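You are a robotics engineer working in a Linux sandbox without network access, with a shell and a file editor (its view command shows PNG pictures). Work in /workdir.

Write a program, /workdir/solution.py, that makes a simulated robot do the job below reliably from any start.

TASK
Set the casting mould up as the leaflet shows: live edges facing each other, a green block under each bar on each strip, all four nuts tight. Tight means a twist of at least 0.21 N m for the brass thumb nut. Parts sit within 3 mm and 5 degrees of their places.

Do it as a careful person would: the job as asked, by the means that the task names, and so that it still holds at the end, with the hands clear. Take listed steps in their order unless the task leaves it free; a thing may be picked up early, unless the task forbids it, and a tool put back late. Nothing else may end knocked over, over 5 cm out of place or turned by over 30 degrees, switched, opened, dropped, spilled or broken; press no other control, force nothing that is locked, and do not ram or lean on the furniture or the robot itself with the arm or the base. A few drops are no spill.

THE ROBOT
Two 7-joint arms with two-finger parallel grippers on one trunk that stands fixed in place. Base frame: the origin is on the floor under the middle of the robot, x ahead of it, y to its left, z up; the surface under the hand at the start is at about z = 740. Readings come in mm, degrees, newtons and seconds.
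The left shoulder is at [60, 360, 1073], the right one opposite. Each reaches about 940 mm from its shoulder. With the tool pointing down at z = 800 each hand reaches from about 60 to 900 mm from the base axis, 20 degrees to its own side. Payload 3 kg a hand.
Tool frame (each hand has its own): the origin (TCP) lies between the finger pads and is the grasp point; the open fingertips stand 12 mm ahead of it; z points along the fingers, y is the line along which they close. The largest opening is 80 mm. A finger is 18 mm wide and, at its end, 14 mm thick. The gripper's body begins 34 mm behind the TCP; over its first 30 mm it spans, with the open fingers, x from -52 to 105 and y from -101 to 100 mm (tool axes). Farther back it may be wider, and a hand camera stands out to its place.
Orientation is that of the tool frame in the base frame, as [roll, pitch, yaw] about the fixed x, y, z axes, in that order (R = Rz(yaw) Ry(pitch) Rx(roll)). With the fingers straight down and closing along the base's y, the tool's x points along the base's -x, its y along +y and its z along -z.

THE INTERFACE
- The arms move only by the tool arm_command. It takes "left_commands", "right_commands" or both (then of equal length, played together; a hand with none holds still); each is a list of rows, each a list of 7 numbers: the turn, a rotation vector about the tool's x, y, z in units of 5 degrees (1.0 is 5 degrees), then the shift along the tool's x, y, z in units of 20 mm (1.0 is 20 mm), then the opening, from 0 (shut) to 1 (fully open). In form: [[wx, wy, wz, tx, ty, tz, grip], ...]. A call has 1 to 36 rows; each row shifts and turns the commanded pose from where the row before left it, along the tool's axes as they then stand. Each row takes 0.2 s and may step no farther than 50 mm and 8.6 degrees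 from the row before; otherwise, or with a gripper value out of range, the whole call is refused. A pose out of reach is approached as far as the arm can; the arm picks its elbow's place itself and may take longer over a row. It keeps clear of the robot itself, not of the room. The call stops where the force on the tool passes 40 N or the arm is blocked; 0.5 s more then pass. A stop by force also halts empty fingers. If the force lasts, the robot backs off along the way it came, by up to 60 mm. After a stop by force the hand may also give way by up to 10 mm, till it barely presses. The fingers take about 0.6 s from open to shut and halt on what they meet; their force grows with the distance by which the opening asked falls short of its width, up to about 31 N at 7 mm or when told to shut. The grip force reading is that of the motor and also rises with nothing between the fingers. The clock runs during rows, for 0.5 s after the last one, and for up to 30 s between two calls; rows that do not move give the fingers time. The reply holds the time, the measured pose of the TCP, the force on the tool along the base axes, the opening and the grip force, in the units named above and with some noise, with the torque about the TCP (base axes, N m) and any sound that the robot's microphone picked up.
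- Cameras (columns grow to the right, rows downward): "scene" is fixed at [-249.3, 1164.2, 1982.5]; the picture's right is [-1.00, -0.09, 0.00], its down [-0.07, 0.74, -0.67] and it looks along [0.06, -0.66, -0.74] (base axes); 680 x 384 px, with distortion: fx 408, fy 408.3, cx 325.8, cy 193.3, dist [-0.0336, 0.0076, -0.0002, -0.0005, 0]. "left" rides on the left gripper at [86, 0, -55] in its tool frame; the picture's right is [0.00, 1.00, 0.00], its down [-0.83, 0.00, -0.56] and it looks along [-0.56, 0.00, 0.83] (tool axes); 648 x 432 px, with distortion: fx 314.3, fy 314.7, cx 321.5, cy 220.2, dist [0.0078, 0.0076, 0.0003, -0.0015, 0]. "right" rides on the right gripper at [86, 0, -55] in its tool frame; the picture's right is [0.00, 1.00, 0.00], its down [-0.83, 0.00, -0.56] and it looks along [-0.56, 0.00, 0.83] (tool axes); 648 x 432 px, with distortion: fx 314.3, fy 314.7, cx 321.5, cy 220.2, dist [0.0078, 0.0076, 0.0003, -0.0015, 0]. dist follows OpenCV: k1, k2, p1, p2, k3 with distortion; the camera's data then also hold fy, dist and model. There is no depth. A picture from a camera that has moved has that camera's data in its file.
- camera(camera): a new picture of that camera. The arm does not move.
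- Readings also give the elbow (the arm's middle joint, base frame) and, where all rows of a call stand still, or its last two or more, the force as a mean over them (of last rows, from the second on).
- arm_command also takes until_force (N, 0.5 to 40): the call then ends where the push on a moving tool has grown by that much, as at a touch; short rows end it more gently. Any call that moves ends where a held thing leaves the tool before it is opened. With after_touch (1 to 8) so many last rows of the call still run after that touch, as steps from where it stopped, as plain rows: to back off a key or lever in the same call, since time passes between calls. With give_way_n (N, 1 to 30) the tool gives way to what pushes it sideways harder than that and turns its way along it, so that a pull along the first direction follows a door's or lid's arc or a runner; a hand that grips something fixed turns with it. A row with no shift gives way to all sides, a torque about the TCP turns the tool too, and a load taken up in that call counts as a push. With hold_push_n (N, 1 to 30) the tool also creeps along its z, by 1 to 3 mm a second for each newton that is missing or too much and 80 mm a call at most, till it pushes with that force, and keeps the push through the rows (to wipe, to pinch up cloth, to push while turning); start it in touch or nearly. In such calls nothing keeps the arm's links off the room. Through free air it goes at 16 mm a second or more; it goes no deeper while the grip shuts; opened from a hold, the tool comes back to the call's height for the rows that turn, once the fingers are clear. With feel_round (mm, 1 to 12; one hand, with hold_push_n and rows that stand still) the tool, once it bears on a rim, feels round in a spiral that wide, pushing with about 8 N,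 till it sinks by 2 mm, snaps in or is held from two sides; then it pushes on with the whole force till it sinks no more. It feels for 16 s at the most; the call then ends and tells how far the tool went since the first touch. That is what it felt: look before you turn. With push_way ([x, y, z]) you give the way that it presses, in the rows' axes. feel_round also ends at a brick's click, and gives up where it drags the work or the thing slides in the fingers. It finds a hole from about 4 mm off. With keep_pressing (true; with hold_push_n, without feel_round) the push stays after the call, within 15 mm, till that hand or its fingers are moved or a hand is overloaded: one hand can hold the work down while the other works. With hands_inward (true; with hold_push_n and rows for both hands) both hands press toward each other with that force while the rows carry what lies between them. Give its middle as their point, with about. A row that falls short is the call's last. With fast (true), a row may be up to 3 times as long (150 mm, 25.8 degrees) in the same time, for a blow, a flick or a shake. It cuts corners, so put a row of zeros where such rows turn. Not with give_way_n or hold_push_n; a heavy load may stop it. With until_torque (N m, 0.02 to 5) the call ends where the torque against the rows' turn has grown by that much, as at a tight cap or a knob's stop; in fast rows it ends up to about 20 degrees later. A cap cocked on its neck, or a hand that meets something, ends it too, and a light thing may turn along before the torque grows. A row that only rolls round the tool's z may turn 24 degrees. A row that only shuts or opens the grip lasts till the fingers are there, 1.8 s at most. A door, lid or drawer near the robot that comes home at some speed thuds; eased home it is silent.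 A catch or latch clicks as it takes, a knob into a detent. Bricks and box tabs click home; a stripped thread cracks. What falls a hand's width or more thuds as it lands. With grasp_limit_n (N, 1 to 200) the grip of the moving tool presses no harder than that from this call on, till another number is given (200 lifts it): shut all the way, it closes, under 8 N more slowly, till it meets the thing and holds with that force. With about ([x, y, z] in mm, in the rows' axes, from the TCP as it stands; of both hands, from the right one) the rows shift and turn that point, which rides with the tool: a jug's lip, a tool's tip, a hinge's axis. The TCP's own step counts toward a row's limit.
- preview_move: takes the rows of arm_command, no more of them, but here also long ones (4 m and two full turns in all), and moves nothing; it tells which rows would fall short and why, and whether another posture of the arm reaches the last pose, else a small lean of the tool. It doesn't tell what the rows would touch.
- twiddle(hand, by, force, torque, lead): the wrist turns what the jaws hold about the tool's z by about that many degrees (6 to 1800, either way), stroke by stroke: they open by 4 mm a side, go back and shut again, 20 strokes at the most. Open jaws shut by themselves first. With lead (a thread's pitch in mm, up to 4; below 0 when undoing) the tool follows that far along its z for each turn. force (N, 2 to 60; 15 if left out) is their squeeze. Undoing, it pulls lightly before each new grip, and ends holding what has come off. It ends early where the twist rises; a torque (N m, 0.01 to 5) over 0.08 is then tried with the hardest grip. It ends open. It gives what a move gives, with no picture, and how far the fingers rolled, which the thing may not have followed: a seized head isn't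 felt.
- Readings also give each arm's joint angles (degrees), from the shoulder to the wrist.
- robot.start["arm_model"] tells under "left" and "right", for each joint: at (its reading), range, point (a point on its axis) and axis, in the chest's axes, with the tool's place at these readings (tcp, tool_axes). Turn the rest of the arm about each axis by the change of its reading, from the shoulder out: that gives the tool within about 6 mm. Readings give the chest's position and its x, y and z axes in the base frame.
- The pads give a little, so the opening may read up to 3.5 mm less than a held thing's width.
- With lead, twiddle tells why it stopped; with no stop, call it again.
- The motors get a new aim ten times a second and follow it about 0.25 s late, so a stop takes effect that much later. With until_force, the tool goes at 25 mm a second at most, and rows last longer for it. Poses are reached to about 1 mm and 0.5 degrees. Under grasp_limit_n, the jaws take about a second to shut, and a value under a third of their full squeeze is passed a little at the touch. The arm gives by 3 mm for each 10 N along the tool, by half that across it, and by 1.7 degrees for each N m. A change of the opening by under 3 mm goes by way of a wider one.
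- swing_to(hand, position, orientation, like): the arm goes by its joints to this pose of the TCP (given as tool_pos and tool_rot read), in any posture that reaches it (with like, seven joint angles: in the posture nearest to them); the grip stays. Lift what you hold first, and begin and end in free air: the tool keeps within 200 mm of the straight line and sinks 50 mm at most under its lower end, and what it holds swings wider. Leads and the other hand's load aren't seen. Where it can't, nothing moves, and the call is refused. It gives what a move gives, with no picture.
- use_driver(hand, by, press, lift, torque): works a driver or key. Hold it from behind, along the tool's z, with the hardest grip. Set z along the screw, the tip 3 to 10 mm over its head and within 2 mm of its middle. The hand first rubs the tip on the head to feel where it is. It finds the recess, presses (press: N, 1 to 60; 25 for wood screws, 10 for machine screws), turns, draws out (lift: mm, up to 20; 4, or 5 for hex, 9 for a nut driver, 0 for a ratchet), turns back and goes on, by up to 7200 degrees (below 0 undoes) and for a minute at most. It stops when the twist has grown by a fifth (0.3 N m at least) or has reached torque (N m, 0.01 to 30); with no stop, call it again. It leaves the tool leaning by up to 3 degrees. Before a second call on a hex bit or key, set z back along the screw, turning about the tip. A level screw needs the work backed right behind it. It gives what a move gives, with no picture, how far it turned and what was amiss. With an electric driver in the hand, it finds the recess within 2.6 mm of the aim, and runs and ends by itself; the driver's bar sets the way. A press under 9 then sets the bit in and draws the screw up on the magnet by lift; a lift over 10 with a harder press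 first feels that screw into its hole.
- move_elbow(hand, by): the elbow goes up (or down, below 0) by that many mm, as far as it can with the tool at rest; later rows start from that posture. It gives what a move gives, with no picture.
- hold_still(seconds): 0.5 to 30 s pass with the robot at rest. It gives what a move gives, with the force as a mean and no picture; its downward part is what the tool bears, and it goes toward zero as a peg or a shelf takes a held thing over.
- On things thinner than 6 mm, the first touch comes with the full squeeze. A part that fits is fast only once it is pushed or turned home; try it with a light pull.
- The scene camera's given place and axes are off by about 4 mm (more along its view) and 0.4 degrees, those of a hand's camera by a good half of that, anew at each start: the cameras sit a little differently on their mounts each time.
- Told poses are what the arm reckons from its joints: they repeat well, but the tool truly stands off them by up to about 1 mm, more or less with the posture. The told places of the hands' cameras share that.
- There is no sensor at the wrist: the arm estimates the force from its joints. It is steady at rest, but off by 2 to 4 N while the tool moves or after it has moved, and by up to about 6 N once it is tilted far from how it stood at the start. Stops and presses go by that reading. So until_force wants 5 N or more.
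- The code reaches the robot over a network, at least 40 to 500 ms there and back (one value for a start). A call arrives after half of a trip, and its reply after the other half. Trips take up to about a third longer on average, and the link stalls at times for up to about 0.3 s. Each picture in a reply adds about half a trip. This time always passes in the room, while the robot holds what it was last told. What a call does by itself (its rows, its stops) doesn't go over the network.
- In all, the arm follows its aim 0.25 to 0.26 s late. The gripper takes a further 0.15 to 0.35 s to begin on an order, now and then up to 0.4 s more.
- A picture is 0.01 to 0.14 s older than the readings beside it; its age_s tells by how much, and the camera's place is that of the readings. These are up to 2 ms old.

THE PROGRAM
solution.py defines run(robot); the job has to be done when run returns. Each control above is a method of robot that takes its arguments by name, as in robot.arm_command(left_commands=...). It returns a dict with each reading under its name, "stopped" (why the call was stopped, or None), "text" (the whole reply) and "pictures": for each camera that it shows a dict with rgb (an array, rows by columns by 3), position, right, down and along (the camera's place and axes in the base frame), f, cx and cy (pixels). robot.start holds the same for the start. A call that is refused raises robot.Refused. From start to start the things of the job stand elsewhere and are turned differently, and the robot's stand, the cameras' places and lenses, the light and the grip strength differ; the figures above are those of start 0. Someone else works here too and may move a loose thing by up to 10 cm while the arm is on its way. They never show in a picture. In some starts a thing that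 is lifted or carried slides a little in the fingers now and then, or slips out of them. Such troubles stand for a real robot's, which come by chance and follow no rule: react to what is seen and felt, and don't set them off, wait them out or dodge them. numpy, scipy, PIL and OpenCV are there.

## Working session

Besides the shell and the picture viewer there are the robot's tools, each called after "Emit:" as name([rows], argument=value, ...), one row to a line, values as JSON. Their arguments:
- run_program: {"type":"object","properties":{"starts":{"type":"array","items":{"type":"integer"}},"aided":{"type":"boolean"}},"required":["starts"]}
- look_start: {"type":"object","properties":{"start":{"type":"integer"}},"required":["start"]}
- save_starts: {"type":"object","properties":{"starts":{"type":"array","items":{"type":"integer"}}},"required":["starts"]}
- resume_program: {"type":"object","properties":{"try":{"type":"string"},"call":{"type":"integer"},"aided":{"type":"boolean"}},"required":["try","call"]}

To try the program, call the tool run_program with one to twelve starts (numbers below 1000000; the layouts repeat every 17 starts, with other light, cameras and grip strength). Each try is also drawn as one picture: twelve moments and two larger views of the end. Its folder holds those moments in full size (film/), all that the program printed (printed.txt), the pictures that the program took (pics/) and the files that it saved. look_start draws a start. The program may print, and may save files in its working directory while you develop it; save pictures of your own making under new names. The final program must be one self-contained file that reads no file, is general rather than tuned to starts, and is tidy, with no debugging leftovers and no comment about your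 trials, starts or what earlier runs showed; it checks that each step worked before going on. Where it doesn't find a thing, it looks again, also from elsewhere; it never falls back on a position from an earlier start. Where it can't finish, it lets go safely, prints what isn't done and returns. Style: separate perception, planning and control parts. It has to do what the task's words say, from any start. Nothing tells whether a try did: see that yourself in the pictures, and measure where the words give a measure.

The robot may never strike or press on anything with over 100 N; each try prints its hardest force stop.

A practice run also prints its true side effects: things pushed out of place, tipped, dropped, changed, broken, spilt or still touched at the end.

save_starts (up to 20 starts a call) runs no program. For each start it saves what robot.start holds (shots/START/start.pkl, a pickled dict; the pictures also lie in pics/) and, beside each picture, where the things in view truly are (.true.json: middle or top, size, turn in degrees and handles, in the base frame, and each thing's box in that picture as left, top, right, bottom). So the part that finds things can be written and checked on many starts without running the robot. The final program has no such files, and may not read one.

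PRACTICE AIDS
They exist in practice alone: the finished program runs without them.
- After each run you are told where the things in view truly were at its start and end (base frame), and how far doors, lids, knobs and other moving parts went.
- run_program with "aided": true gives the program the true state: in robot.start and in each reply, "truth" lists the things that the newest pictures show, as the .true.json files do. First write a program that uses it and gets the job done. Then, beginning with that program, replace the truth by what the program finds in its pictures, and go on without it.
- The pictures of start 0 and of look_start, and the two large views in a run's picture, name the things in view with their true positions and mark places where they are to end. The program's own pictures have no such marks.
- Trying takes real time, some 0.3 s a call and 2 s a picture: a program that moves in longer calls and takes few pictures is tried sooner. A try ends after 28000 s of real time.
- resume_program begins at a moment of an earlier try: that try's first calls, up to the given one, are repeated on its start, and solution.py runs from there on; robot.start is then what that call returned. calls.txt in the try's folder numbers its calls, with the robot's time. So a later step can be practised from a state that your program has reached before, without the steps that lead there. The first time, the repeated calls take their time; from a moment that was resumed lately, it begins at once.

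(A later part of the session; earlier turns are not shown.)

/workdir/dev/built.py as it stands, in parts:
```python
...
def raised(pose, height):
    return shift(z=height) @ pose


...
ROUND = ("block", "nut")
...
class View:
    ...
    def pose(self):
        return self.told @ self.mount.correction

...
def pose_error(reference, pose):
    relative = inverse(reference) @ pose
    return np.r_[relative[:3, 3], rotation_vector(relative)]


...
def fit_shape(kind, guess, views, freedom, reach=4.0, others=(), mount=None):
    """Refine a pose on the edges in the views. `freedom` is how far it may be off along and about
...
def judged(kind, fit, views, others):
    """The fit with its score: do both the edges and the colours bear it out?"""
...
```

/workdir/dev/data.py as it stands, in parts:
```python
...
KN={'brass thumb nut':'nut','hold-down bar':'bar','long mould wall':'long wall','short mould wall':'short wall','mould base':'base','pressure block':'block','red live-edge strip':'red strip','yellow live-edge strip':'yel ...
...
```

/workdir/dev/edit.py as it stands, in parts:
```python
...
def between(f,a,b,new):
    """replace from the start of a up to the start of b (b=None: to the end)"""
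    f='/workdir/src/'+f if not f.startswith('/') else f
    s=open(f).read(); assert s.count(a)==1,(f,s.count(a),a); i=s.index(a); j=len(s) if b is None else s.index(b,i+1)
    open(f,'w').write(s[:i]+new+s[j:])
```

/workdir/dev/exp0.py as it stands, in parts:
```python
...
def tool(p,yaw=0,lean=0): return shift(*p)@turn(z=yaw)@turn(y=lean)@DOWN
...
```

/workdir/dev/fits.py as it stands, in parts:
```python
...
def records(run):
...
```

```bash
cd /workdir && grep -v "^ *$" runs/023_start3/printed.txt | cut -c1-150 | sed -n 1,135p
```

```text
[514|724]  sits bar True [55.1 -1.1 52.1] h90.3 t1.7
[514|724]  sits bar True [-54.4   0.4  52.8] h-89.6 t0.2
[514|724]  confirm block NONE [563.7 -28.  791.8] h1.4 t2.7
[514|724]  confirm block NONE [496.3 -29.5 792. ] h1.4 t3.7
[514|724]  confirm block NONE [494.2  80.1 791.9] h1.4 t2.5
[514|724] plan nut [502.  490.4 747.5] h45.0 t0.0 left c4 hold[0.  0.  8.5] p0 tw[-38.9   0.    0. ] -> slot [448.9  78.8 822.8]
[522|742]  confirm nut [500.8 490.7 747.3] h-0.0 t1.3 s0.84 d[ -0.6   1.1  -0.2  -0.    1.4 -45. ] ERR[-86.2  79.7  -8.7] t0
[522|742] plan nut [500.8 490.7 747.7] h-0.0 t1.3 left c4 hold[0.  0.  8.5] p0 tw[-16.5  -0.   -0. ] -> slot [448.9  78.8 822.8]
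[527|750]   lower gap -0.1 xy [ 0.2 -0.3] F [ 0.2 -0.5  1.8] T [ 1.7 -0.5  1.4] 
[528|751]   close w 28.3 F [ 0.2 -0.4  2.2] Tz 0.14
[532|755]  held nut s0.88 n42 d(tool)[0.4 1.1 0.6] rot[-0.4  0.2 -0. ] in tool [0.8 1.1 8.9] ERR[1.  0.8 0.2] t0
[534|759]   lower gap 0.2 xy [-0.1 -0. ] F [1.1 0.5 2.2] T [2.  1.  0.6] stopped in row 9 (
[535|760]   close w 28.8 F [ 1.3 -0.5  3. ] Tz 0.07
[536|760]     screw tw -8/-1 w 28.8 z 839.2 model 831.1 ([449.0, 78.0, 831.0], -180.0, [824.0, 839.0]) ([526.0, 80.0, 810.0], 0, [804.0, 816.0])
[538|762]     stroke tw -135/-117 w 28.8 z 838.9 model 830.7 ([449.0, 78.0, 831.0], 54.0, [823.0, 838.0]) ([526.0, 80.0, 810.0], 0, [804.0, 816.0])
[541|771]     stroke tw -135/-118 w 28.8 z 838.7 model 829.7 ([449.0, 78.0, 830.0], 147.0, [822.0, 837.0]) ([526.0, 80.0, 810.0], 0, [804.0, 816.0])
[544|779]     stroke tw -135/-118 w 26.7 z 838.0 model 828.8 ([449.0, 78.0, 829.0], -104.0, [821.0, 836.0]) ([526.0, 80.0, 810.0], 0, [804.0, 816.0])
[547|788]     stroke tw -135/-117 w 26.7 z 837.2 model 827.9 ([449.0, 78.0, 828.0], -13.0, [820.0, 835.0]) ([526.0, 80.0, 810.0], 0, [804.0, 816.0])
[550|798]     stroke tw -135/-117 w 26.7 z 836.8 model 826.9 ([449.0, 78.0, 827.0], 76.0, [819.0, 834.0]) ([526.0, 80.0, 810.0], 0, [804.0, 816.0])
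[553|806]     stroke tw -135/-117 w 26.7 z 835.2 model 826.0 ([449.0, 78.0, 826.0], 166.0, [818.0, 833.0]) ([526.0, 80.0, 810.0], 0, [804.0, 816.0])
[556|815]     stroke tw -135/-116 w 26.7 z 834.4 model 825.1 ([449.0, 78.0, 825.0], -104.0, [818.0, 833.0]) ([526.0, 80.0, 810.0], 0, [804.0, 816.0])
[559|824]     stroke tw -135/-116 w 26.7 z 833.4 model 824.1 ([449.0, 78.0, 824.0], -14.0, [817.0, 832.0]) ([526.0, 80.0, 810.0], 0, [804.0, 816.0])
[562|832]     stroke tw -37/-27 w 26.7 z 832.5 model 823.5 ([449.0, 78.0, 824.0], 175.0, [816.0, 831.0]) ([526.0, 80.0, 810.0], 0, [804.0, 816.0])
[564|834] plan nut [710.3 433.8 748. ] h-0.1 t3.7 left c6 hold[0.  0.  8.5] p0 tw[83.5  0.  -0. ] -> slot [451.6 -30.7 822.7]
[570|841]  confirm nut [709.3 434.7 747.8] h-134.9 t1.8 s0.84 d[  -0.9    1.    -0.1    3.3    0.6 -134.9] ERR[0.3 0.7 0.8] t0
[570|841] plan nut [709.3 434.7 747.7] h-134.9 t1.8 left c6 hold[0.  0.  8.5] p0 tw[83.6  0.  -0. ] -> slot [451.6 -30.7 822.7]
[573|849]   lower gap -0.3 xy [ 1.  -0.6] F [ 0.7 -0.7  1.9] T [ 2.4 -1.   2.4] 
[574|850]   close w 28.1 F [ 0.7 -0.7  1.9] Tz 0.13
[578|857]  held nut s0.79 n38 d(tool)[0.2 0.8 1.4] rot[-0.4 -0.   0. ] in tool [0.3 0.8 9.5] ERR[-0.   1.2  1.4] t0
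[580|861]   lower gap -0.0 xy [-0.4 -0.5] F [ 1.1 -0.8  1.1] T [-0.2 -0.7  1.7] stopped in row 9 (
[581|862]   close w 27.8 F [ 0.5 -0.2  2.2] Tz 0.16
[582|862]     screw tw 1/11 w 27.8 z 839.5 model 831.0 ([451.0, -31.0, 831.0], 105.0, [824.0, 839.0]) ([527.0, -30.0, 810.0], 0, [804.0, 816.0])
[584|864]     stroke tw -135/-111 w 26.7 z 839.4 model 830.6 ([451.0, -31.0, 831.0], -22.0, [823.0, 838.0]) ([527.0, -30.0, 810.0], 0, [804.0, 816.0])
[587|872]     stroke tw -135/-111 w 26.7 z 838.5 model 829.6 ([451.0, -31.0, 830.0], 67.0, [822.0, 837.0]) ([527.0, -30.0, 810.0], 0, [804.0, 816.0])
[590|881]     stroke tw -135/-110 w 26.7 z 837.9 model 828.7 ([451.0, -31.0, 829.0], 157.0, [821.0, 836.0]) ([527.0, -30.0, 810.0], 0, [804.0, 816.0])
[593|890]     stroke tw -135/-111 w 26.7 z 836.8 model 827.8 ([451.0, -31.0, 828.0], -113.0, [820.0, 835.0]) ([527.0, -30.0, 810.0], 0, [804.0, 816.0]
[596|900]     stroke tw -135/-111 w 26.7 z 836.8 model 826.8 ([451.0, -31.0, 827.0], -23.0, [819.0, 834.0]) ([527.0, -30.0, 810.0], 0, [804.0, 816.0])
[599|908]     stroke tw -135/-110 w 26.7 z 835.2 model 825.9 ([451.0, -31.0, 826.0], 67.0, [818.0, 833.0]) ([527.0, -30.0, 810.0], 0, [804.0, 816.0])
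[602|917]     stroke tw -135/-110 w 26.7 z 834.2 model 824.9 ([451.0, -31.0, 825.0], 157.0, [817.0, 832.0]) ([527.0, -30.0, 810.0], 0, [804.0, 816.0])
[605|926]     stroke tw -135/-110 w 26.7 z 833.1 model 824.0 ([451.0, -31.0, 824.0], -113.0, [817.0, 832.0]) ([527.0, -30.0, 810.0], 0, [804.0, 816.0]
[608|933]     stroke tw -27/-14 w 26.7 z 832.3 model 823.4 ([451.0, -31.0, 823.0], 85.0, [816.0, 831.0]) ([527.0, -30.0, 810.0], 0, [804.0, 816.0])
[610|936] plan nut [587.7 411.7 756.9] h45.0 t2.8 left c7 hold[ 0.  0. 13.] p0 tw[-5.6  0.   0. ] -> slot [603.6  82.2 823.1]
[616|943]  confirm nut [587.5 412.5 756.6] h45.1 t2.5 s0.89 d[ 0.4  0.8 -0.3 -2.6 -3.9 -0. ] ERR[0.5 1.5 0.6] t0
[616|943] plan nut [587.5 412.5 756.8] h45.1 t2.5 left c7 hold[ 0.  0. 13.] p0 tw[-5.6  0.   0. ] -> slot [603.6  82.2 823.1]
[619|950]   lower gap 0.3 xy [0.2 0.3] F [ 0.5 -1.3  2.5] T [ 5.  -0.7  1.3] 
[620|952]   close w 27.6 F [ 0.5 -1.1  2.5] Tz 0.06
[624|956]  held nut s0.85 n42 d(tool)[-0.   1.1  0.1] rot[-0.2  0.3  0. ] in tool [-0.1  1.2 13.4] ERR[ 1.   0.8 -0.2] t0
[626|960]   lower gap 0.6 xy [-0.   0.1] F [-0.8 -0.7  2.4] T [ 1.5 -1.2  0.5] stopped in row 9 (
[627|961]   close w 28.1 F [-0.8 -0.7  2.7] Tz 0.06
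[628|961]     screw tw 5/12 w 28.1 z 844.3 model 831.4 ([602.0, 82.0, 831.0], -167.0, [823.0, 838.0]) ([526.0, 80.0, 810.0], 0, [804.0, 816.0])
[630|963]     stroke tw -135/-113 w 28.1 z 844.1 model 830.9 ([602.0, 82.0, 830.0], 52.0, [823.0, 838.0]) ([526.0, 80.0, 810.0], 0, [804.0, 816.0])
[633|972]     stroke tw -135/-113 w 28.1 z 839.0 model 829.9 ([602.0, 82.0, 829.0], 140.0, [822.0, 837.0]) ([526.0, 80.0, 810.0], 0, [804.0, 816.0])
[636|981]     stroke tw -135/-113 w 27.8 z 838.2 model 829.0 ([602.0, 82.0, 828.0], -132.0, [821.0, 836.0]) ([526.0, 80.0, 810.0], 0, [804.0, 816.0])
[639|991]     stroke tw -135/-112 w 26.9 z 837.8 model 828.1 ([602.0, 82.0, 827.0], -48.0, [820.0, 835.0]) ([526.0, 80.0, 810.0], 0, [804.0, 816.0])
[642|1000]     stroke tw -135/-112 w 26.7 z 836.4 model 827.1 ([602.0, 82.0, 826.0], 41.0, [819.0, 834.0]) ([526.0, 80.0, 810.0], 0, [804.0, 816.0])
[645|1010]     stroke tw -135/-112 w 26.7 z 835.9 model 826.2 ([602.0, 82.0, 825.0], 131.0, [818.0, 833.0]) ([526.0, 80.0, 810.0], 0, [804.0, 816.0])
[648|1018]     stroke tw -135/-112 w 26.7 z 834.5 model 825.3 ([602.0, 82.0, 824.0], -139.0, [817.0, 832.0]) ([526.0, 80.0, 810.0], 0, [804.0, 816.0])
[651|1027]     stroke tw -135/-112 w 26.7 z 833.6 model 824.3 ([602.0, 82.0, 823.0], -50.0, [816.0, 831.0]) ([526.0, 80.0, 810.0], 0, [804.0, 816.0])
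[654|1035]     stroke tw -24/-12 w 28.5 z 833.6 model 823.8 ([603.0, 82.0, 823.0], -103.0, [816.0, 831.0]) ([526.0, 80.0, 810.0], 0, [804.0, 816.0])
[655|1036]   close w 28.1 F [ 3.3 -3.5  1.6] Tz 0.09
[656|1039]   roll 111 tw -62/-46 z 833.7 w 26.5 F [-0.5  1.1  3.1] Tz 0.28 stopped in row 9 (
[657|1039]     stroke tw -62/-46 w 26.5 z 833.7 model 823.6 ([603.0, 82.0, 823.0], -110.0, [816.0, 831.0]) ([526.0, 80.0, 810.0], 0, [804.0, 816.0])
[658|1040]   roll 20 tw -62/-46 z 833.6 w 26.5 F [ 0.8 -1.6  0.3] Tz 0.14 stopped in row 2 (
[659|1040]     tight tw -62/-46 w 26.5 z 833.6 model 823.6 ([603.0, 82.0, 823.0], -111.0, [816.0, 831.0]) ([526.0, 80.0, 810.0], 0, [804.0, 816.0])
[676|1058] verify 0.23 [np.float64(-0.08), np.float64(-0.18), np.float64(0.06), np.float64(-0.02), np.float64(-0.13), np.float64(-0.01), np.float64(0.
[677|1058]     after tw -70/-54 w 27.1 z 833.4 model 823.6 ([603.0, 82.0, 823.0], -114.0, [816.0, 831.0]) ([526.0, 80.0, 810.0], 0, [804.0, 816.0])
[685|1066]  confirm nut [449.5  79.6 822.8] h0.1 t4.2 s0.88 d[ 0.1  0.4 -0.7  2.2 -4.2 88.9] ERR[ 0.5  0.6 -1.2] t0
[690|1073]   lower gap -0.1 xy [-0.4 -0.1] F [0.5 0.5 2.1] T [1.1 1.7 0.6] 
[691|1075]   close w 28.5 F [-2.8 -0.1  2.6] Tz -0.01
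[692|1076]   close w 28.3 F [-2.4 -0.1  2. ] Tz 0.03
[693|1080]   roll 127 tw -41/-19 z 831.2 w 28.3 F [ 0.2 -1.2  2.6] Tz 0.16 stopped in row 8 (
[694|1080]     stroke tw -41/-19 w 28.3 z 831.2 model 822.7 ([449.0, 79.0, 823.0], 143.0, [816.0, 831.0]) ([526.0, 80.0, 810.0], 0, [804.0, 816.0])
[695|1083]   roll 20 tw -61/-37 z 831.0 w 27.6 F [-0.2 -0.4  2.6] Tz -0.01 
[696|1083]   close w 27.6 F [ 0.  -1.4  2.5] Tz -0.05
[697|1086]   roll 74 tw -81/-54 z 831.1 w 26.5 F [-1.3  0.8  3.6] Tz 0.01 stopped in row 6 (
[698|1086]     stroke tw -81/-54 w 26.5 z 831.1 model 822.6 ([449.0, 79.0, 823.0], 131.0, [816.0, 831.0]) ([526.0, 80.0, 810.0], 0, [804.0, 816.0])
[699|1088]   roll 20 tw -92/-64 z 831.1 w 26.5 F [-0.2 -0.9  1.8] Tz -0.02 stopped in row 6 (
[700|1088]     tight tw -92/-64 w 26.5 z 831.1 model 822.6 ([449.0, 79.0, 823.0], 121.0, [816.0, 831.0]) ([526.0, 80.0, 810.0], 0, [804.0, 816.0])
[703|1092] verify -0.02 [np.float64(0.47)]
[704|1092]     after tw -93/-64 w 26.5 z 831.1 model 822.6 ([449.0, 79.0, 823.0], 120.0, [816.0, 831.0]) ([526.0, 80.0, 810.0], 0, [804.0, 816.0])
[706|1094] plan nut [381.8 463.  753.1] h-175.2 t56.6 left c37 hold[3.  0.  7.7] p30 tw[-56.8 -26.1   5.4] -> STAGE [ 476.  -208.   758.2]
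[712|1103]  confirm nut [381.6 463.7 752.8] h-177.3 t55.8 s0.86 d[ 0.1 -0.7  0.4 -0.7 -2.5  0. ] ERR[0.6 0.7 0.8] t54
[712|1103] plan nut [381.6 463.7 753.1] h-177.3 t55.8 left c35 hold[ 0.  0. 13.] p0 tw[119.2 -53.7  15.2] -> slot [605.2 -27.4 822.9]
[717|1114]   lower gap -0.2 xy [-0.   0.6] F [ 2.8 -2.4  4.6] T [ 5.4 -1.2 -0.8] 
[718|1116]   close w 26.0 F [ 2.4 -2.3  4.2] Tz -0.17
[722|1123]  held nut s0.85 n39 d(tool)[0.8 0.8 1.1] rot[-0.5  0.1  0. ] in tool [ 1.2  0.9 14. ] ERR[0.8 0.4 0. ] t2
[724|1127]   lower gap 0.9 xy [0.3 0.5] F [-0.6 -0.4  2.7] T [ 2.6 -1.   1.3] stopped in row 9 (
[725|1128]   close w 26.5 F [-0.6 -0.8  2.5] Tz 0.14
[726|1128]     screw tw -8/11 w 26.5 z 845.2 model 831.2 ([605.0, -28.0, 831.0], 69.0, [823.0, 838.0]) ([527.0, -30.0, 810.0], 0, [804.0, 816.0])
[728|1130]     stroke tw -135/-107 w 26.5 z 844.8 model 830.8 ([605.0, -28.0, 830.0], -58.0, [823.0, 838.0]) ([527.0, -30.0, 810.0], 0, [804.0, 816.0]
[731|1140]     stroke tw -135/-106 w 26.7 z 838.5 model 829.8 ([605.0, -28.0, 829.0], 32.0, [822.0, 837.0]) ([527.0, -30.0, 810.0], 0, [804.0, 816.0])
[734|1149]     stroke tw -135/-106 w 26.7 z 838.8 model 828.9 ([605.0, -28.0, 828.0], 123.0, [821.0, 836.0]) ([527.0, -30.0, 810.0], 0, [804.0, 816.0]
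[737|1159]     stroke tw -135/-107 w 26.7 z 837.2 model 828.0 ([605.0, -28.0, 827.0], -148.0, [820.0, 835.0]) ([527.0, -30.0, 810.0], 0, [804.0, 816.0
[740|1168]     stroke tw -135/-106 w 26.7 z 836.9 model 827.0 ([605.0, -28.0, 826.0], -58.0, [819.0, 834.0]) ([527.0, -30.0, 810.0], 0, [804.0, 816.0]
[743|1177]     stroke tw -135/-106 w 26.7 z 836.2 model 826.1 ([605.0, -28.0, 825.0], 32.0, [818.0, 833.0]) ([527.0, -30.0, 810.0], 0, [804.0, 816.0])
[746|1186]     stroke tw -135/-106 w 26.7 z 834.2 model 825.2 ([605.0, -28.0, 824.0], 122.0, [817.0, 832.0]) ([527.0, -30.0, 810.0], 0, [804.0, 816.0]
[749|1194]     stroke tw -135/-106 w 26.7 z 833.6 model 824.2 ([605.0, -28.0, 824.0], -148.0, [816.0, 831.0]) ([527.0, -30.0, 810.0], 0, [804.0, 816.0
[752|1203]     stroke tw -37/-14 w 27.1 z 833.1 model 823.6 ([606.0, -28.0, 823.0], 133.0, [816.0, 831.0]) ([528.0, -30.0, 810.0], 0, [804.0, 816.0])
[753|1204]   close w 26.7 F [ 0.8 -0.8  2.3] Tz 0.32
[754|1205]   roll 98 tw -42/-19 z 833.0 w 26.7 F [0.4 0.5 1.9] Tz 0.30 stopped in row 3 (
[755|1205]     stroke tw -42/-19 w 26.7 z 833.0 model 823.6 ([606.0, -28.0, 823.0], 127.0, [816.0, 831.0]) ([528.0, -30.0, 810.0], 0, [804.0, 816.0])
[756|1209]   roll 20 tw -62/-38 z 833.1 w 28.3 F [ 0.2 -0.3  2.5] Tz 0.25 
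[757|1210]   close w 28.3 F [ 1.  -2.4  2.1] Tz 0.15
[758|1212]   roll 73 tw -96/-70 z 833.3 w 27.6 F [-0.4  0.7  2.7] Tz 0.20 stopped in row 8 (
[759|1212]     stroke tw -96/-70 w 27.6 z 833.3 model 823.5 ([606.0, -28.0, 823.0], 125.0, [816.0, 831.0]) ([528.0, -30.0, 810.0], 0, [804.0, 816.0])
[760|1215]   roll 20 tw -116/-88 z 833.3 w 28.1 F [ 1.2 -1.9  1.3] Tz 0.15 
[761|1216]   close w 28.1 F [-0.2  0.6  1.9] Tz 0.13
[763|1222]   roll 244 tw 91/100 z 832.2 w 26.7 F [ 0.5 -1.3  2.4] Tz 0.17 stopped in row 6 (
[764|1222]     stroke tw 91/100 w 26.7 z 832.2 model 823.4 ([606.0, -28.0, 823.0], 125.0, [816.0, 831.0]) ([528.0, -29.0, 810.0], 0, [804.0, 816.0])
[765|1223]   roll 20 tw 90/100 z 832.2 w 26.7 F [-0.5 -0.7  2.2] Tz 0.35 stopped in row 2 (
[766|1223]     tight tw 90/100 w 26.7 z 832.2 model 823.4 ([606.0, -28.0, 823.0], 124.0, [816.0, 831.0]) ([528.0, -29.0, 810.0], 0, [804.0, 816.0])
[783|1240] verify 0.39 [np.float64(0.06), np.float64(-0.02), np.float64(0.08), np.float64(-0.17), np.float64(-0.07), np.float64(-0.21), np.float64(-0.
[784|1240]     after tw 82/93 w 27.1 z 832.2 model 823.4 ([606.0, -28.0, 823.0], 121.0, [816.0, 831.0]) ([528.0, -29.0, 810.0], 0, [804.0, 816.0])
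[792|1249]  base [528.2  26.  757.8] h-88.8 t0.1 d [0.2 0.6 0.4 0. ]  ERR[ 1.2  0.  -0.2] t0
[792|1249]  confirm nut [452.4 -30.5 823.5] h135.3 t4.5 s0.91 d[  -0.1    0.    -0.4    2.4   -5.2 -135.8] ERR[0.4 0.5 0.5] t0
[799|1262]   lower gap 0.5 xy [0.2 1.1] F [-0.7  1.9  1. ] T [-0.8 -1.4 -1. ] 
[800|1264]   close w 28.5 F [-0.9  1.7  1. ] Tz -0.13
[801|1265]   close w 28.3 F [-0.3  2.8  1.1] Tz -0.15
[802|1274]   roll 141 tw -135/-132 z 831.8 w 27.8 F [-0.8 -1.4  0.5] Tz -0.15 
[803|1274]     stroke tw -135/-132 w 27.8 z 831.8 model 823.0 ([452.0, -31.0, 823.0], 6.0, [816.0, 831.0]) ([528.0, -29.0, 810.0], 0, [804.0, 816.0])
[806|1293]   roll 270 tw -135/-133 z 831.5 w 28.3 F [-1.9 -0.3 -0.5] Tz -0.02 
[807|1293]     stroke tw -135/-133 w 28.3 z 831.5 model 822.0 ([451.0, -31.0, 823.0], -8.0, [816.0, 831.0]) ([528.0, -29.0, 810.0], 0, [804.0, 816.0])
[810|1314]   roll 270 tw -135/-133 z 830.9 w 28.3 F [-3.5 -3.1  1.6] Tz 0.03 
[811|1314]     stroke tw -135/-133 w 28.3 z 830.9 model 821.1 ([451.0, -31.0, 823.0], -10.0, [816.0, 831.0]) ([527.0, -29.0, 810.0], 0, [804.0, 816.0]
[814|1333]   roll 270 tw -135/-132 z 829.6 w 28.3 F [-0.8 -3.3  0.3] Tz 0.10 
[815|1333]     stroke tw -135/-132 w 28.3 z 829.6 model 820.2 ([451.0, -31.0, 823.0], -12.0, [816.0, 831.0]) ([527.0, -29.0, 810.0], 0, [804.0, 816.0]
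a nut doesn't get tight
[823|1343]  confirm nut [451.5 -30.9 823. ] h-134.5 t5.5 s0.84 d[  0.5   0.    2.9   5.6  -0.7 -45.7] ERR[0.5 0.1 0. ] t0
[828|1350]   lower gap 0.5 xy [-0.1  0.8] F [ 0.1  0.9 -0.1] T [-0.2 -1.1 -1. ] 
[829|1352]   close w 28.1 F [0.1 1.  0.3] Tz -0.14
[830|1353]   close w 27.6 F [-0.3  0.9  0.4] Tz -0.04
[831|1361]   roll 141 tw -135/-123 z 831.9 w 28.1 F [-0.4 -2.7  1. ] Tz 0.03 
[832|1361]     stroke tw -135/-123 w 28.1 z 831.9 model 822.5 ([451.0, -31.0, 823.0], -13.0, [816.0, 831.0]) ([527.0, -29.0, 810.0], 0, [804.0, 816.0]
[835|1380]   roll 270 tw -135/-123 z 830.9 w 27.8 F [-1.5 -0.6  0.4] Tz 0.17 
[836|1380]     stroke tw -135/-123 w 27.8 z 830.9 model 821.6 ([451.0, -30.0, 823.0], -15.0, [816.0, 831.0]) ([527.0, -29.0, 810.0], 0, [804.0, 816.0]
```

```bash
cd /workdir && cat dev/t7.py dev/fits.py dev/edit.py dev/build.sh dev/resume.sh; cat dev/tplan.py
```

```text
from fits import *
import collections
np.set_printoptions(precision=1)
D=collections.defaultdict(list)
for run in sys.argv[1:]:
    F,V,_=records(run); prev=None
    for r in F:
        if r['what']!='held' or r['n']>600: continue
        vs=V(r)
        if not vs: continue
        v=vs[0]; k=r['kind']
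        g=v.tool@prev[1] if prev and r['n']==prev[0]+2 else r['guess']
        f=fit_held(k,g,v,r['others']); prev=(r['n'],inverse(v.tool)@f.pose)
        c=[t for t in r['truth'] or [] if KN.get(t['name'])==k]
        def err(P): return v.tool[:3,:3].T@(P[:3,3]-min(c,key=lambda t:np.linalg.norm(t['centre']-P[:3,3]))['centre']) if c else np.zeros(3)
        D[k].append((err(g),err(r['fit']),err(f.pose)))
        if np.abs(err(f.pose)).max()>1.7 or f.score<0.5: print(run,r['n'],k,f'{f.score:.2f}','guess',err(g),'old',err(r['fit']),'new',err(f.pose),pose_error(g,f.pose)[3:])
for k,d in D.items():
    d=np.array(d); print(k,len(d),*[f'{n} mean {d[:,i].mean(0)} sd {d[:,i].std(0)}' for i,n in ((1,'old'),(2,'new'))])
from data import *
import pickle
def records(run):
    fits,joints=pickle.load(open(f'/workdir/runs/{run}/fits.pkl','rb'))
    files=[f for f in sorted(glob.glob(f'/workdir/runs/{run}/pics/*.json')) if 'scene' not in f and 'true' not in f and os.path.exists(f[:-5]+'.png')]
    pos=np.array([json.load(open(f))['position'] for f in files]); num=np.array([int(os.path.basename(f).split('_')[0]) for f in files])
    def views(r):
        out=[]
        for v in r['views']:
            d=np.linalg.norm(pos-v['told'][:3,3],axis=1); c=np.where(d<0.01)[0]
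            if not len(c): return None
            i=c[np.argmin(np.abs(num[c]-1.36*r['n']))]
            w=View(load(files[i][:-5]+'.png'),v['tool'],v['opening'],Mount(v['correction'],True)); w.file=files[i]; out.append(w)
        return out
    return fits,views,joints
def sub(f,a,b):
    f='/workdir/src/'+f if not f.startswith('/') else f
    s=open(f).read(); assert s.count(a)==1,(f,s.count(a),a); open(f,'w').write(s.replace(a,b))
def between(f,a,b,new):
    """replace from the start of a up to the start of b (b=None: to the end)"""
    f='/workdir/src/'+f if not f.startswith('/') else f
    s=open(f).read(); assert s.count(a)==1,(f,s.count(a),a); i=s.index(a); j=len(s) if b is None else s.index(b,i+1)
    open(f,'w').write(s[:i]+new+s[j:])
#!/bin/bash
cd /workdir; cat src/[0-9]*.py > dev/built.py; cat dev/built.py "$@" > solution.py; python3 -m py_compile solution.py
#!/bin/bash
# usage: resume.sh TRY CALL [extra.py]  -> solution.py that restores the dumped state
cd /workdir; f=$(printf "runs/$1/state_%04d.bin" $2); echo "_S['state']='$(base64 -w0 $f)'" > /tmp/state.py; dev/build.sh dev/log.py /tmp/state.py $3; ls -la solution.py
from show import *
import time
from multiprocessing import Pool
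def scene_of(s):
    vs,T,known=prep(s); sc=Scene(); B=known[0][1]
    if B[0,1]<0: B=B@turn(z=180)
    B[2,3]=758; sc.base=B; sc.parts=[Part(k,P) for k,P in known[1:]]; sc.bench=Bench(vs[:8],Plan((180,-660),(1100,860),4.0),known)
    for p in sc.parts:
        p.pose=sc.grounded(p.kind,p.pose)
    return sc
def one(s):
    sc=scene_of(s); out=[f'== {s} base {sc.base[:3,3]} {heading(sc.base):.0f}']
    for step in STEPS:
        for it in range(9):
            slots=sc.open_slots(step)
            if not slots: break
            parts=[p for p in sc.parts if not p.slot and p.kind in [x.kind for x in slots]]
            t=time.time(); tr=plan_next(sc,parts,slots); t=time.time()-t
            if not tr:
                out.append(f'  NO PLAN {[(p.kind,p.pose[:3,3].round(),round(tilt(p.pose))) for p in parts]} {t:.1f}s')
                for x in slots:
                    p=[p for p in parts if not p.slot and p.kind==x.kind]
                    if p: p[0].slot=x; p[0].pose=sc.base@x.pose
                break
            a=twist_and_lean(tr.side,tr.grasp); b=twist_and_lean(tr.side,tr.goal.pose@tr.hold.pose)
            if tr.cost>LIM or not tr.goal.slot or t>3:
                out.append(f'  {tr.part.kind:12s} {tr.part.pose[:3,3].round()} t{tilt(tr.part.pose):.0f} {tr.side:5s} hold {tr.hold.pose[:3,3].round()} p{tr.hold.pitch:.0f} c {tr.hold.cost:.0f}+{tr.source.cost:.0f}+{tr.goal.cost:.0f} play {tr.source.opening-tr.hold.width:.0f} {a.round()} {b.round()} '+('' if tr.goal.slot else f'STAGE {tr.goal.pose[:3,3].round()} t{tilt(tr.goal.pose):.0f}')+f' {t:.1f}s')
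            tr.part.slot=tr.goal.slot; tr.part.pose=tr.goal.pose if tr.goal.slot else upright(tr.goal.pose)
            if not tr.goal.slot: tr.part.pose=raised(tr.part.pose,lowest(tr.part.kind,tr.goal.pose)-lowest(tr.part.kind,tr.part.pose))
    return '\n'.join(out)
LIM=22
if __name__=='__main__':
    print(CAMERA.round(2))
    with Pool(2) as p:
        for o in p.imap(one,[int(a) for a in sys.argv[1:]] or range(1,17)): print(o,flush=True)
```

```bash
cd /workdir/dev && cat > t11.py <<'E'
from fits import *
np.set_printoptions(precision=1,suppress=True,linewidth=200)
for run in sys.argv[1:]:
    F,V,_=records(run); prev=None
    for r in F:
        if r['what']!='held' or r['n']>600 or r['kind'] in ROUND: continue
        vs=V(r)
        if not vs: continue
        v=vs[0]; k=r['kind']; g=r['guess']; o=r['others']
        c=[t for t in r['truth'] or [] if KN.get(t['name'])==k]
        def err(P): return v.tool[:3,:3].T@(P[:3,3]-min(c,key=lambda t:np.linalg.norm(t['centre']-P[:3,3]))['centre']) if c else np.zeros(3)
        def fitted(g,along,down,swing,reach):
            sw=1.5 if k.endswith('strip') else 0.4
            return judged(k,fit_shape(k,g,[v],(along,sw,down,0.7,swing,sw),reach,o),[v],o)
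        a=fitted(g,0.3,0.3,0.4,2.0)
        b=[fitted(raised(g,-d),0.3,1.5,0.6,2.0) for d in (0,3,6)]
        print(run[4:],r['n'],k[:6],f'g{err(g)[2]:.1f} | {a.score:.2f} {a.count} {err(a.pose)[2]:.1f} |',' '.join(f'{f.score:.2f}/{f.count}:{err(f.pose)[2]:+.1f}' for f in b), os.path.basename(v.file))
E
python3 t11.py 022_start3 022_start12 022_start5 022_start8 | grep -v strip
```

```text
start3 62 red st g-0.3 | 0.72 23 0.4 | 0.78/24:+1.1 0.78/24:+1.3 0.78/25:+2.2 074_left.json
start3 64 red st g0.9 | 0.67 24 1.1 | 0.73/25:+1.8 0.70/25:+2.2 0.71/26:+2.3 076_left.json
start3 82 yellow g0.0 | 0.81 52 0.4 | 0.78/53:+0.5 0.77/51:+0.6 0.53/48:+3.8 098_left.json
start3 84 yellow g0.8 | 0.66 52 0.8 | 0.66/52:+1.0 0.68/53:+1.0 0.68/54:+1.3 100_left.json
start3 108 red st g0.4 | 0.82 45 0.9 | 0.82/46:+1.7 0.82/45:+2.0 0.45/26:+6.4 128_left.json
start3 110 red st g1.6 | 0.83 45 1.8 | 0.83/46:+2.3 0.81/44:+3.1 0.82/45:+3.4 130_left.json
start3 134 long w g0.3 | 0.76 26 0.6 | 0.76/26:+1.1 0.74/25:+1.6 0.74/26:+1.9 157_left.json
start3 136 long w g0.2 | 0.73 24 0.3 | 0.76/25:+0.6 0.73/24:+1.5 0.72/23:+2.0 159_left.json
start3 161 long w g-0.1 | 0.74 25 0.3 | 0.72/26:+1.9 0.69/24:+2.4 0.68/25:+3.1 187_left.json
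start3 163 long w g0.0 | 0.68 23 0.2 | 0.69/25:+1.0 0.71/24:+1.6 0.66/23:+2.4 189_left.json
start3 195 short  g-0.5 | 0.86 40 -0.4 | 0.86/40:-0.4 0.88/43:+0.7 0.84/41:+1.2 224_left.json
start3 197 short  g0.4 | 0.87 40 0.4 | 0.87/40:+0.4 0.81/40:+2.0 0.62/35:+3.6 226_left.json
start3 217 short  g0.4 | 0.72 28 0.4 | 0.73/29:+0.5 0.64/31:+3.1 0.61/31:+3.9 248_right.json
start3 219 short  g0.0 | 0.87 35 0.0 | 0.87/35:+0.1 0.75/34:+2.8 0.71/34:+3.5 250_right.json
start3 260 short  g0.1 | 0.75 35 0.0 | 0.78/36:+0.0 0.64/35:+2.1 0.54/34:+3.7 294_right.json
start3 262 short  g0.1 | 0.83 39 0.2 | 0.82/40:+0.6 0.70/40:+2.6 0.62/38:+3.7 296_right.json
start3 397 bar g0.1 | 0.92 44 0.5 | 0.92/44:+1.1 0.92/44:+1.7 0.89/41:+2.1 440_right.json
start3 419 bar g-3.6 | 0.80 35 -3.0 | 0.92/47:+0.3 0.92/47:+0.6 0.92/47:+0.8 463_right.json
start3 457 bar g-4.2 | 0.88 40 -3.7 | 0.92/49:+0.4 0.92/49:+0.7 0.92/49:+0.9 503_right.json
start3 498 bar g-0.3 | 0.92 43 0.3 | 0.92/43:+0.8 0.92/43:+1.1 0.92/43:+1.3 546_right.json
start12 62 red st g0.0 | 0.76 25 0.5 | 0.79/25:+1.3 0.81/25:+1.9 0.82/27:+2.1 074_left.json
start12 64 red st g0.1 | 0.81 25 0.4 | 0.84/25:+1.0 0.86/25:+1.3 0.84/26:+1.7 076_left.json
start12 82 yellow g-1.7 | 0.21 25 -1.8 | 0.19/22:-1.4 0.20/27:+1.2 0.16/24:+3.8 098_left.json
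start12 84 yellow g-0.7 | 0.74 45 -0.7 | 0.75/45:-0.9 0.75/46:-0.5 0.74/45:-0.4 100_left.json
start12 108 long w g0.1 | 0.75 24 0.2 | 0.75/24:+0.8 0.76/25:+1.1 0.76/25:+1.7 128_left.json
start12 110 long w g0.5 | 0.74 23 0.6 | 0.74/23:+1.0 0.74/23:+1.8 0.73/24:+3.0 130_left.json
start12 132 long w g-0.3 | 0.77 30 0.1 | 0.75/30:+1.7 0.75/30:+2.0 0.76/31:+2.4 156_right.json
start12 134 long w g0.5 | 0.77 30 0.8 | 0.75/30:+1.8 0.74/29:+2.1 0.75/30:+2.9 158_right.json
start12 160 short  g-4.7 | 0.70 33 -4.5 | 0.76/39:-2.9 0.79/42:+0.1 0.81/43:+0.3 187_right.json
start12 162 short  g-3.5 | 0.72 38 -3.3 | 0.76/40:-0.3 0.82/43:+1.0 0.82/43:+1.1 189_right.json
start12 216 short  g-0.5 | 0.82 37 -0.3 | 0.80/36:+0.5 0.80/38:+1.0 0.76/36:+1.4 248_left.json
start12 218 short  g0.1 | 0.85 39 0.2 | 0.84/38:+0.4 0.78/36:+1.1 0.76/37:+1.7 250_left.json
start5 62 red st g0.1 | 0.51 17 0.4 | 0.63/21:+1.9 0.63/21:+2.1 0.46/18:+7.3 075_left.json
start5 64 red st g2.0 | 0.64 21 2.0 | 0.64/21:+2.1 0.66/21:+2.8 0.69/24:+3.4 077_left.json
start5 82 yellow g0.1 | 0.83 51 0.4 | 0.81/52:+0.5 0.85/53:+0.6 0.78/45:+1.2 099_left.json
start5 84 yellow g0.4 | 0.82 55 0.5 | 0.77/52:+0.5 0.78/54:+0.7 0.61/38:+2.0 101_left.json
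start5 108 long w g0.3 | 0.76 26 0.6 | 0.74/26:+1.7 0.75/27:+2.1 0.75/27:+2.5 129_left.json
start5 110 long w g-0.2 | 0.76 26 0.1 | 0.76/26:+0.9 0.75/27:+1.6 0.76/28:+2.4 132_left.json
start5 135 long w g-0.1 | 0.67 22 0.2 | 0.73/27:+2.0 0.71/27:+2.3 0.74/28:+2.8 160_left.json
start5 137 long w g-0.1 | 0.71 25 0.3 | 0.70/26:+2.1 0.71/27:+2.4 0.69/27:+2.7 162_left.json
start5 174 short  g-0.3 | 0.90 43 0.0 | 0.90/44:+0.1 0.90/44:+1.4 0.90/43:+1.5 203_left.json
start5 176 short  g0.9 | 0.93 43 0.8 | 0.93/43:+0.8 0.80/40:+2.3 0.73/38:+3.5 206_left.json
start5 194 short  g0.2 | 0.91 43 0.6 | 0.91/43:+0.8 0.90/44:+1.9 0.90/44:+1.9 226_left.json
start5 196 short  g0.3 | 0.90 45 0.2 | 0.90/45:+0.2 0.89/46:+1.2 0.69/39:+2.3 228_left.json
start5 312 bar g0.2 | 0.85 44 0.7 | 0.85/44:+1.4 0.77/43:+1.6 0.85/44:+1.8 352_right.json
start5 336 bar g0.6 | 0.92 46 0.6 | 0.91/43:+0.5 0.91/45:+0.9 0.92/46:+1.1 378_right.json
start8 62 red st g0.1 | 0.82 23 0.8 | 0.79/24:+1.6 0.80/25:+2.1 0.80/25:+2.4 076_left.json
start8 64 red st g1.3 | 0.87 24 1.3 | 0.87/24:+1.3 0.85/26:+2.3 0.88/27:+2.5 078_left.json
start8 84 yellow g0.6 | 0.85 22 0.6 | 0.85/22:+0.6 0.85/22:+0.8 0.81/21:+1.0 103_right.json
start8 86 yellow g0.4 | 0.81 21 0.6 | 0.81/21:+0.6 0.81/21:+0.8 0.81/21:+1.0 105_right.json
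start8 112 long w g1.1 | 0.76 25 1.3 | 0.76/26:+1.7 0.76/26:+2.0 0.74/26:+2.4 135_left.json
start8 114 long w g0.3 | 0.75 24 0.5 | 0.75/24:+0.9 0.76/25:+1.3 0.76/25:+1.7 137_left.json
start8 139 long w g0.4 | 0.75 24 0.7 | 0.76/26:+1.5 0.77/27:+1.9 0.76/26:+2.3 166_left.json
start8 141 long w g1.3 | 0.75 24 1.4 | 0.76/25:+1.7 0.76/25:+2.3 0.76/25:+2.8 168_left.json
start8 172 short  g-0.3 | 0.84 39 -0.2 | 0.85/40:+0.6 0.84/42:+1.3 0.76/42:+2.1 202_left.json
start8 174 short  g0.4 | 0.89 41 0.5 | 0.88/42:+1.1 0.72/41:+2.9 0.62/36:+3.7 204_left.json
start8 192 short  g-0.3 | 0.75 35 -0.1 | 0.81/38:+0.7 0.83/40:+2.0 0.83/40:+2.6 224_left.json
start8 194 short  g0.6 | 0.87 39 0.7 | 0.86/40:+1.3 0.85/41:+1.8 0.84/40:+2.5 226_left.json
start8 342 bar g-0.0 | 0.89 41 0.3 | 0.92/44:+0.9 0.92/44:+1.1 0.92/44:+1.2 385_right.json
start8 373 bar g-0.2 | 0.92 44 0.2 | 0.92/44:+0.8 0.89/43:+0.9 0.86/42:+1.2 418_right.json
```

```bash
cd /workdir && cp -r src dev/bak/v3
cd dev && python3 - <<'E'
from edit import *
# held fit: slid hypothesis
between('30_search.py','    def fitted(along, down, swing, reach):','    for play in (4.0, 8.0, 14.0):','''    def fitted(along, down, swing, reach, drop=0.0):
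        sideways = 1.5 if kind.endswith("strip") else 0.4
        freedom = (along, sideways, down, 0.7, swing, 0.01 if kind in ROUND else sideways)
        return judged(kind, fit_shape(kind, raised(guess, -drop), [view], freedom, reach, others), [view], others)

    best = fitted(0.3, 0.3, 0.4, 2.0)
    moved = np.linalg.norm(pose_error(guess, best.pose)[[0, 2]]) > 1.0
    if moved or best.score < 0.6:
        slid = max((fitted(0.3, play, play / 3, play) for play in (4.0, 10.0)), key=lambda fit: fit.score)
        if slid.pose[2, 3] < guess[2, 3] and slid.score > best.score + (-0.03 if moved else 0.1):
            best = slid
    for drop in (3.0, 6.0):
        slid = fitted(0.3, 1.5, 0.6, 2.0, drop)
        if best.pose[2, 3] - slid.pose[2, 3] > 2.8 and slid.count > best.count + 2 and slid.score > best.score + 0.02:
            best = slid
''')
E
./build.sh && python3 t7.py 022_start3 022_start12 022_start5 022_start8 023_start3 | cut -c1-200; cat data.py | head -70; cat show.py
```

```text
022_start3 110 red strip 0.83 guess [0.5 0.7 1.6] old [1.  0.9 1.8] new [1.  0.9 1.8] [-0.3 -0.3  0. ]
022_start5 62 red strip 0.63 guess [-0.7 -0.3  0.1] old [-0.8  1.1  1.9] new [-0.8  1.1  1.9] [-0.1  0.3 -0.6]
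022_start5 64 red strip 0.64 guess [-1.   1.1  2. ] old [-1.   1.5  2. ] new [-1.   1.5  2. ] [-0.1  0.   0.1]
022_start8 314 block 0.93 guess [ 1.3 -0.1 -0.9] old [-1.9  0.7  1.8] new [-1.9  0.7  1.8] [-0.1  3.7 -0. ]
022_start8 316 block 0.83 guess [-2.5  1.2  2.1] old [-2.3  0.9  2. ] new [-2.3  0.9  2. ] [-0.3 -0.1 -0. ]
red strip 10 old mean [0.  0.8 1.1] sd [0.7 0.6 0.6] new mean [0.  0.8 1.1] sd [0.7 0.6 0.6]
yellow strip 8 old mean [0.3 0.5 0.4] sd [0.4 0.7 0.4] new mean [0.3 0.5 0.4] sd [0.4 0.7 0.4]
long wall 16 old mean [-0.6  0.7  0.5] sd [0.6 0.5 0.4] new mean [-0.6  0.7  0.5] sd [0.6 0.5 0.4]
short wall 18 old mean [-0.2  0.1 -0.3] sd [0.6 0.8 1.3] new mean [-0.2  0.2  0.3] sd [0.6 0.7 0.4]
block 24 old mean [-0.2  0.2  0.2] sd [0.7 0.7 0.7] new mean [-0.2  0.2  0.2] sd [0.7 0.7 0.7]
bar 8 old mean [-0.2 -0.  -0.5] sd [0.6 0.3 1.7] new mean [-0.3  0.2  0.5] sd [0.6 0.3 0.2]
nut 6 old mean [-0.1  0.9  0.8] sd [0.9 0.3 0.4] new mean [-0.1  0.9  0.8] sd [0.9 0.3 0.4]
import sys,glob,json,os; sys.path.insert(0,'/workdir/dev')
os.environ['OMP_NUM_THREADS']='1'; os.environ['OPENBLAS_NUM_THREADS']='1'
from built import *
from vt import load
from PIL import Image
np.set_printoptions(precision=2,suppress=True,linewidth=160)
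KN={'brass thumb nut':'nut','hold-down bar':'bar','long mould wall':'long wall','short mould wall':'short wall','mould base':'base','pressure block':'block','red live-edge strip':'red strip','yellow live-edge strip':'yellow strip'}
NOM=shift(85.7,0,-54.2); NOM[:3,:3]=np.array([[0,1,0],[-0.8265,0,-0.5629],[-0.5629,0,0.8265]]).T
SURV={int(d.split('start')[1]):d for d in glob.glob('/workdir/runs/00[89]_start*')}
def getview(f,mounts,opening=80):
    p=load(f); h=f.split('_')[-1][:-4]; v=View(p,None,opening,mounts[h]); v.tool=v.told@inverse(NOM); v.hand=h; v.file=f; return v
def survey(s):
    d=SURV[s]; mounts={'left':Mount(),'right':Mount()}
    vs=[getview(f,mounts) for f in sorted(glob.glob(d+'/pics/*.png')) if 'scene' not in f and '/000' not in f]
    T=[]
    for t in json.load(open(d+'/truth.json')):
        if t['name'] in KN:
            P=shift(*t['centre'])@turn(z=t['yaw']); k=KN[t['name']]
            if k=='base': P[2,3]=758
            T.append((k,P,t['tilt']))
    return vs,mounts,T
def overlay(v,things,scale=2,crop=None,clear=False):
    im=v.pixels.copy()
    if clear: im[v.clear<0.5]=im[v.clear<0.5]//2+np.array([100,0,0],np.uint8)
    im=cv2.resize(im,None,fx=scale,fy=scale,interpolation=cv2.INTER_CUBIC)
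    for k,P in things:
        pts=visible_edges(k,P,v,[])[0]
        if len(pts):
            for u in v.project(transform(P,pts))[0]: cv2.circle(im,(int((u[0]+.5)*scale),int((u[1]+.5)*scale)),1,(255,0,255),-1)
    if crop is not None:
        u=v.project(crop[0])[0]*scale; h=int(crop[1]*scale); im=cv2.getRectSubPix(im,(2*h,2*h),(float(u[0]),float(u[1])))
    return im
def sheet(ims,cols,out='/tmp/m0.png'):
    h=max(i.shape[0] for i in ims); w=max(i.shape[1] for i in ims); W=np.zeros((h*((len(ims)+cols-1)//cols),w*cols,3),np.uint8)
    for n,i in enumerate(ims): W[n//cols*h:n//cols*h+i.shape[0],n%cols*w:n%cols*w+i.shape[1]]=i
    Image.fromarray(W).save(out)
import sys,pickle
from data import *
cal=pickle.load(open('/workdir/dev/cal.pkl','rb'))
def prep(s):
    vs,m,T=survey(s)
    for h in m: m[h].correction=cal[s][h]; m[h].calibrated=True
    return vs,T,pickle.load(open(f'/tmp/known{s}.pkl','rb'))
if __name__=='__main__':
    ims=[]
    for a in sys.argv[1:]:
        s,k,half=a.split(':'); vs,T,known=prep(int(s)); half=int(half)
        ts=[P for kk,P,_ in T if kk==k]; ks=[P for kk,P in known if kk==k]
        P=max(ts,key=lambda P:min(distance(P,Q) for Q in ks))
        print(a,P[:3,3],heading(P),[Q[:3,3].round() for Q in ks])
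        for v in (showing(vs[:8],P[:3,3],3)*3)[:3]:
            ims.append(cv2.resize(overlay(v,[(k,Q) for Q in ks],3,(P[:3,3],half)),(480,480)))
    sheet(ims,3)
```

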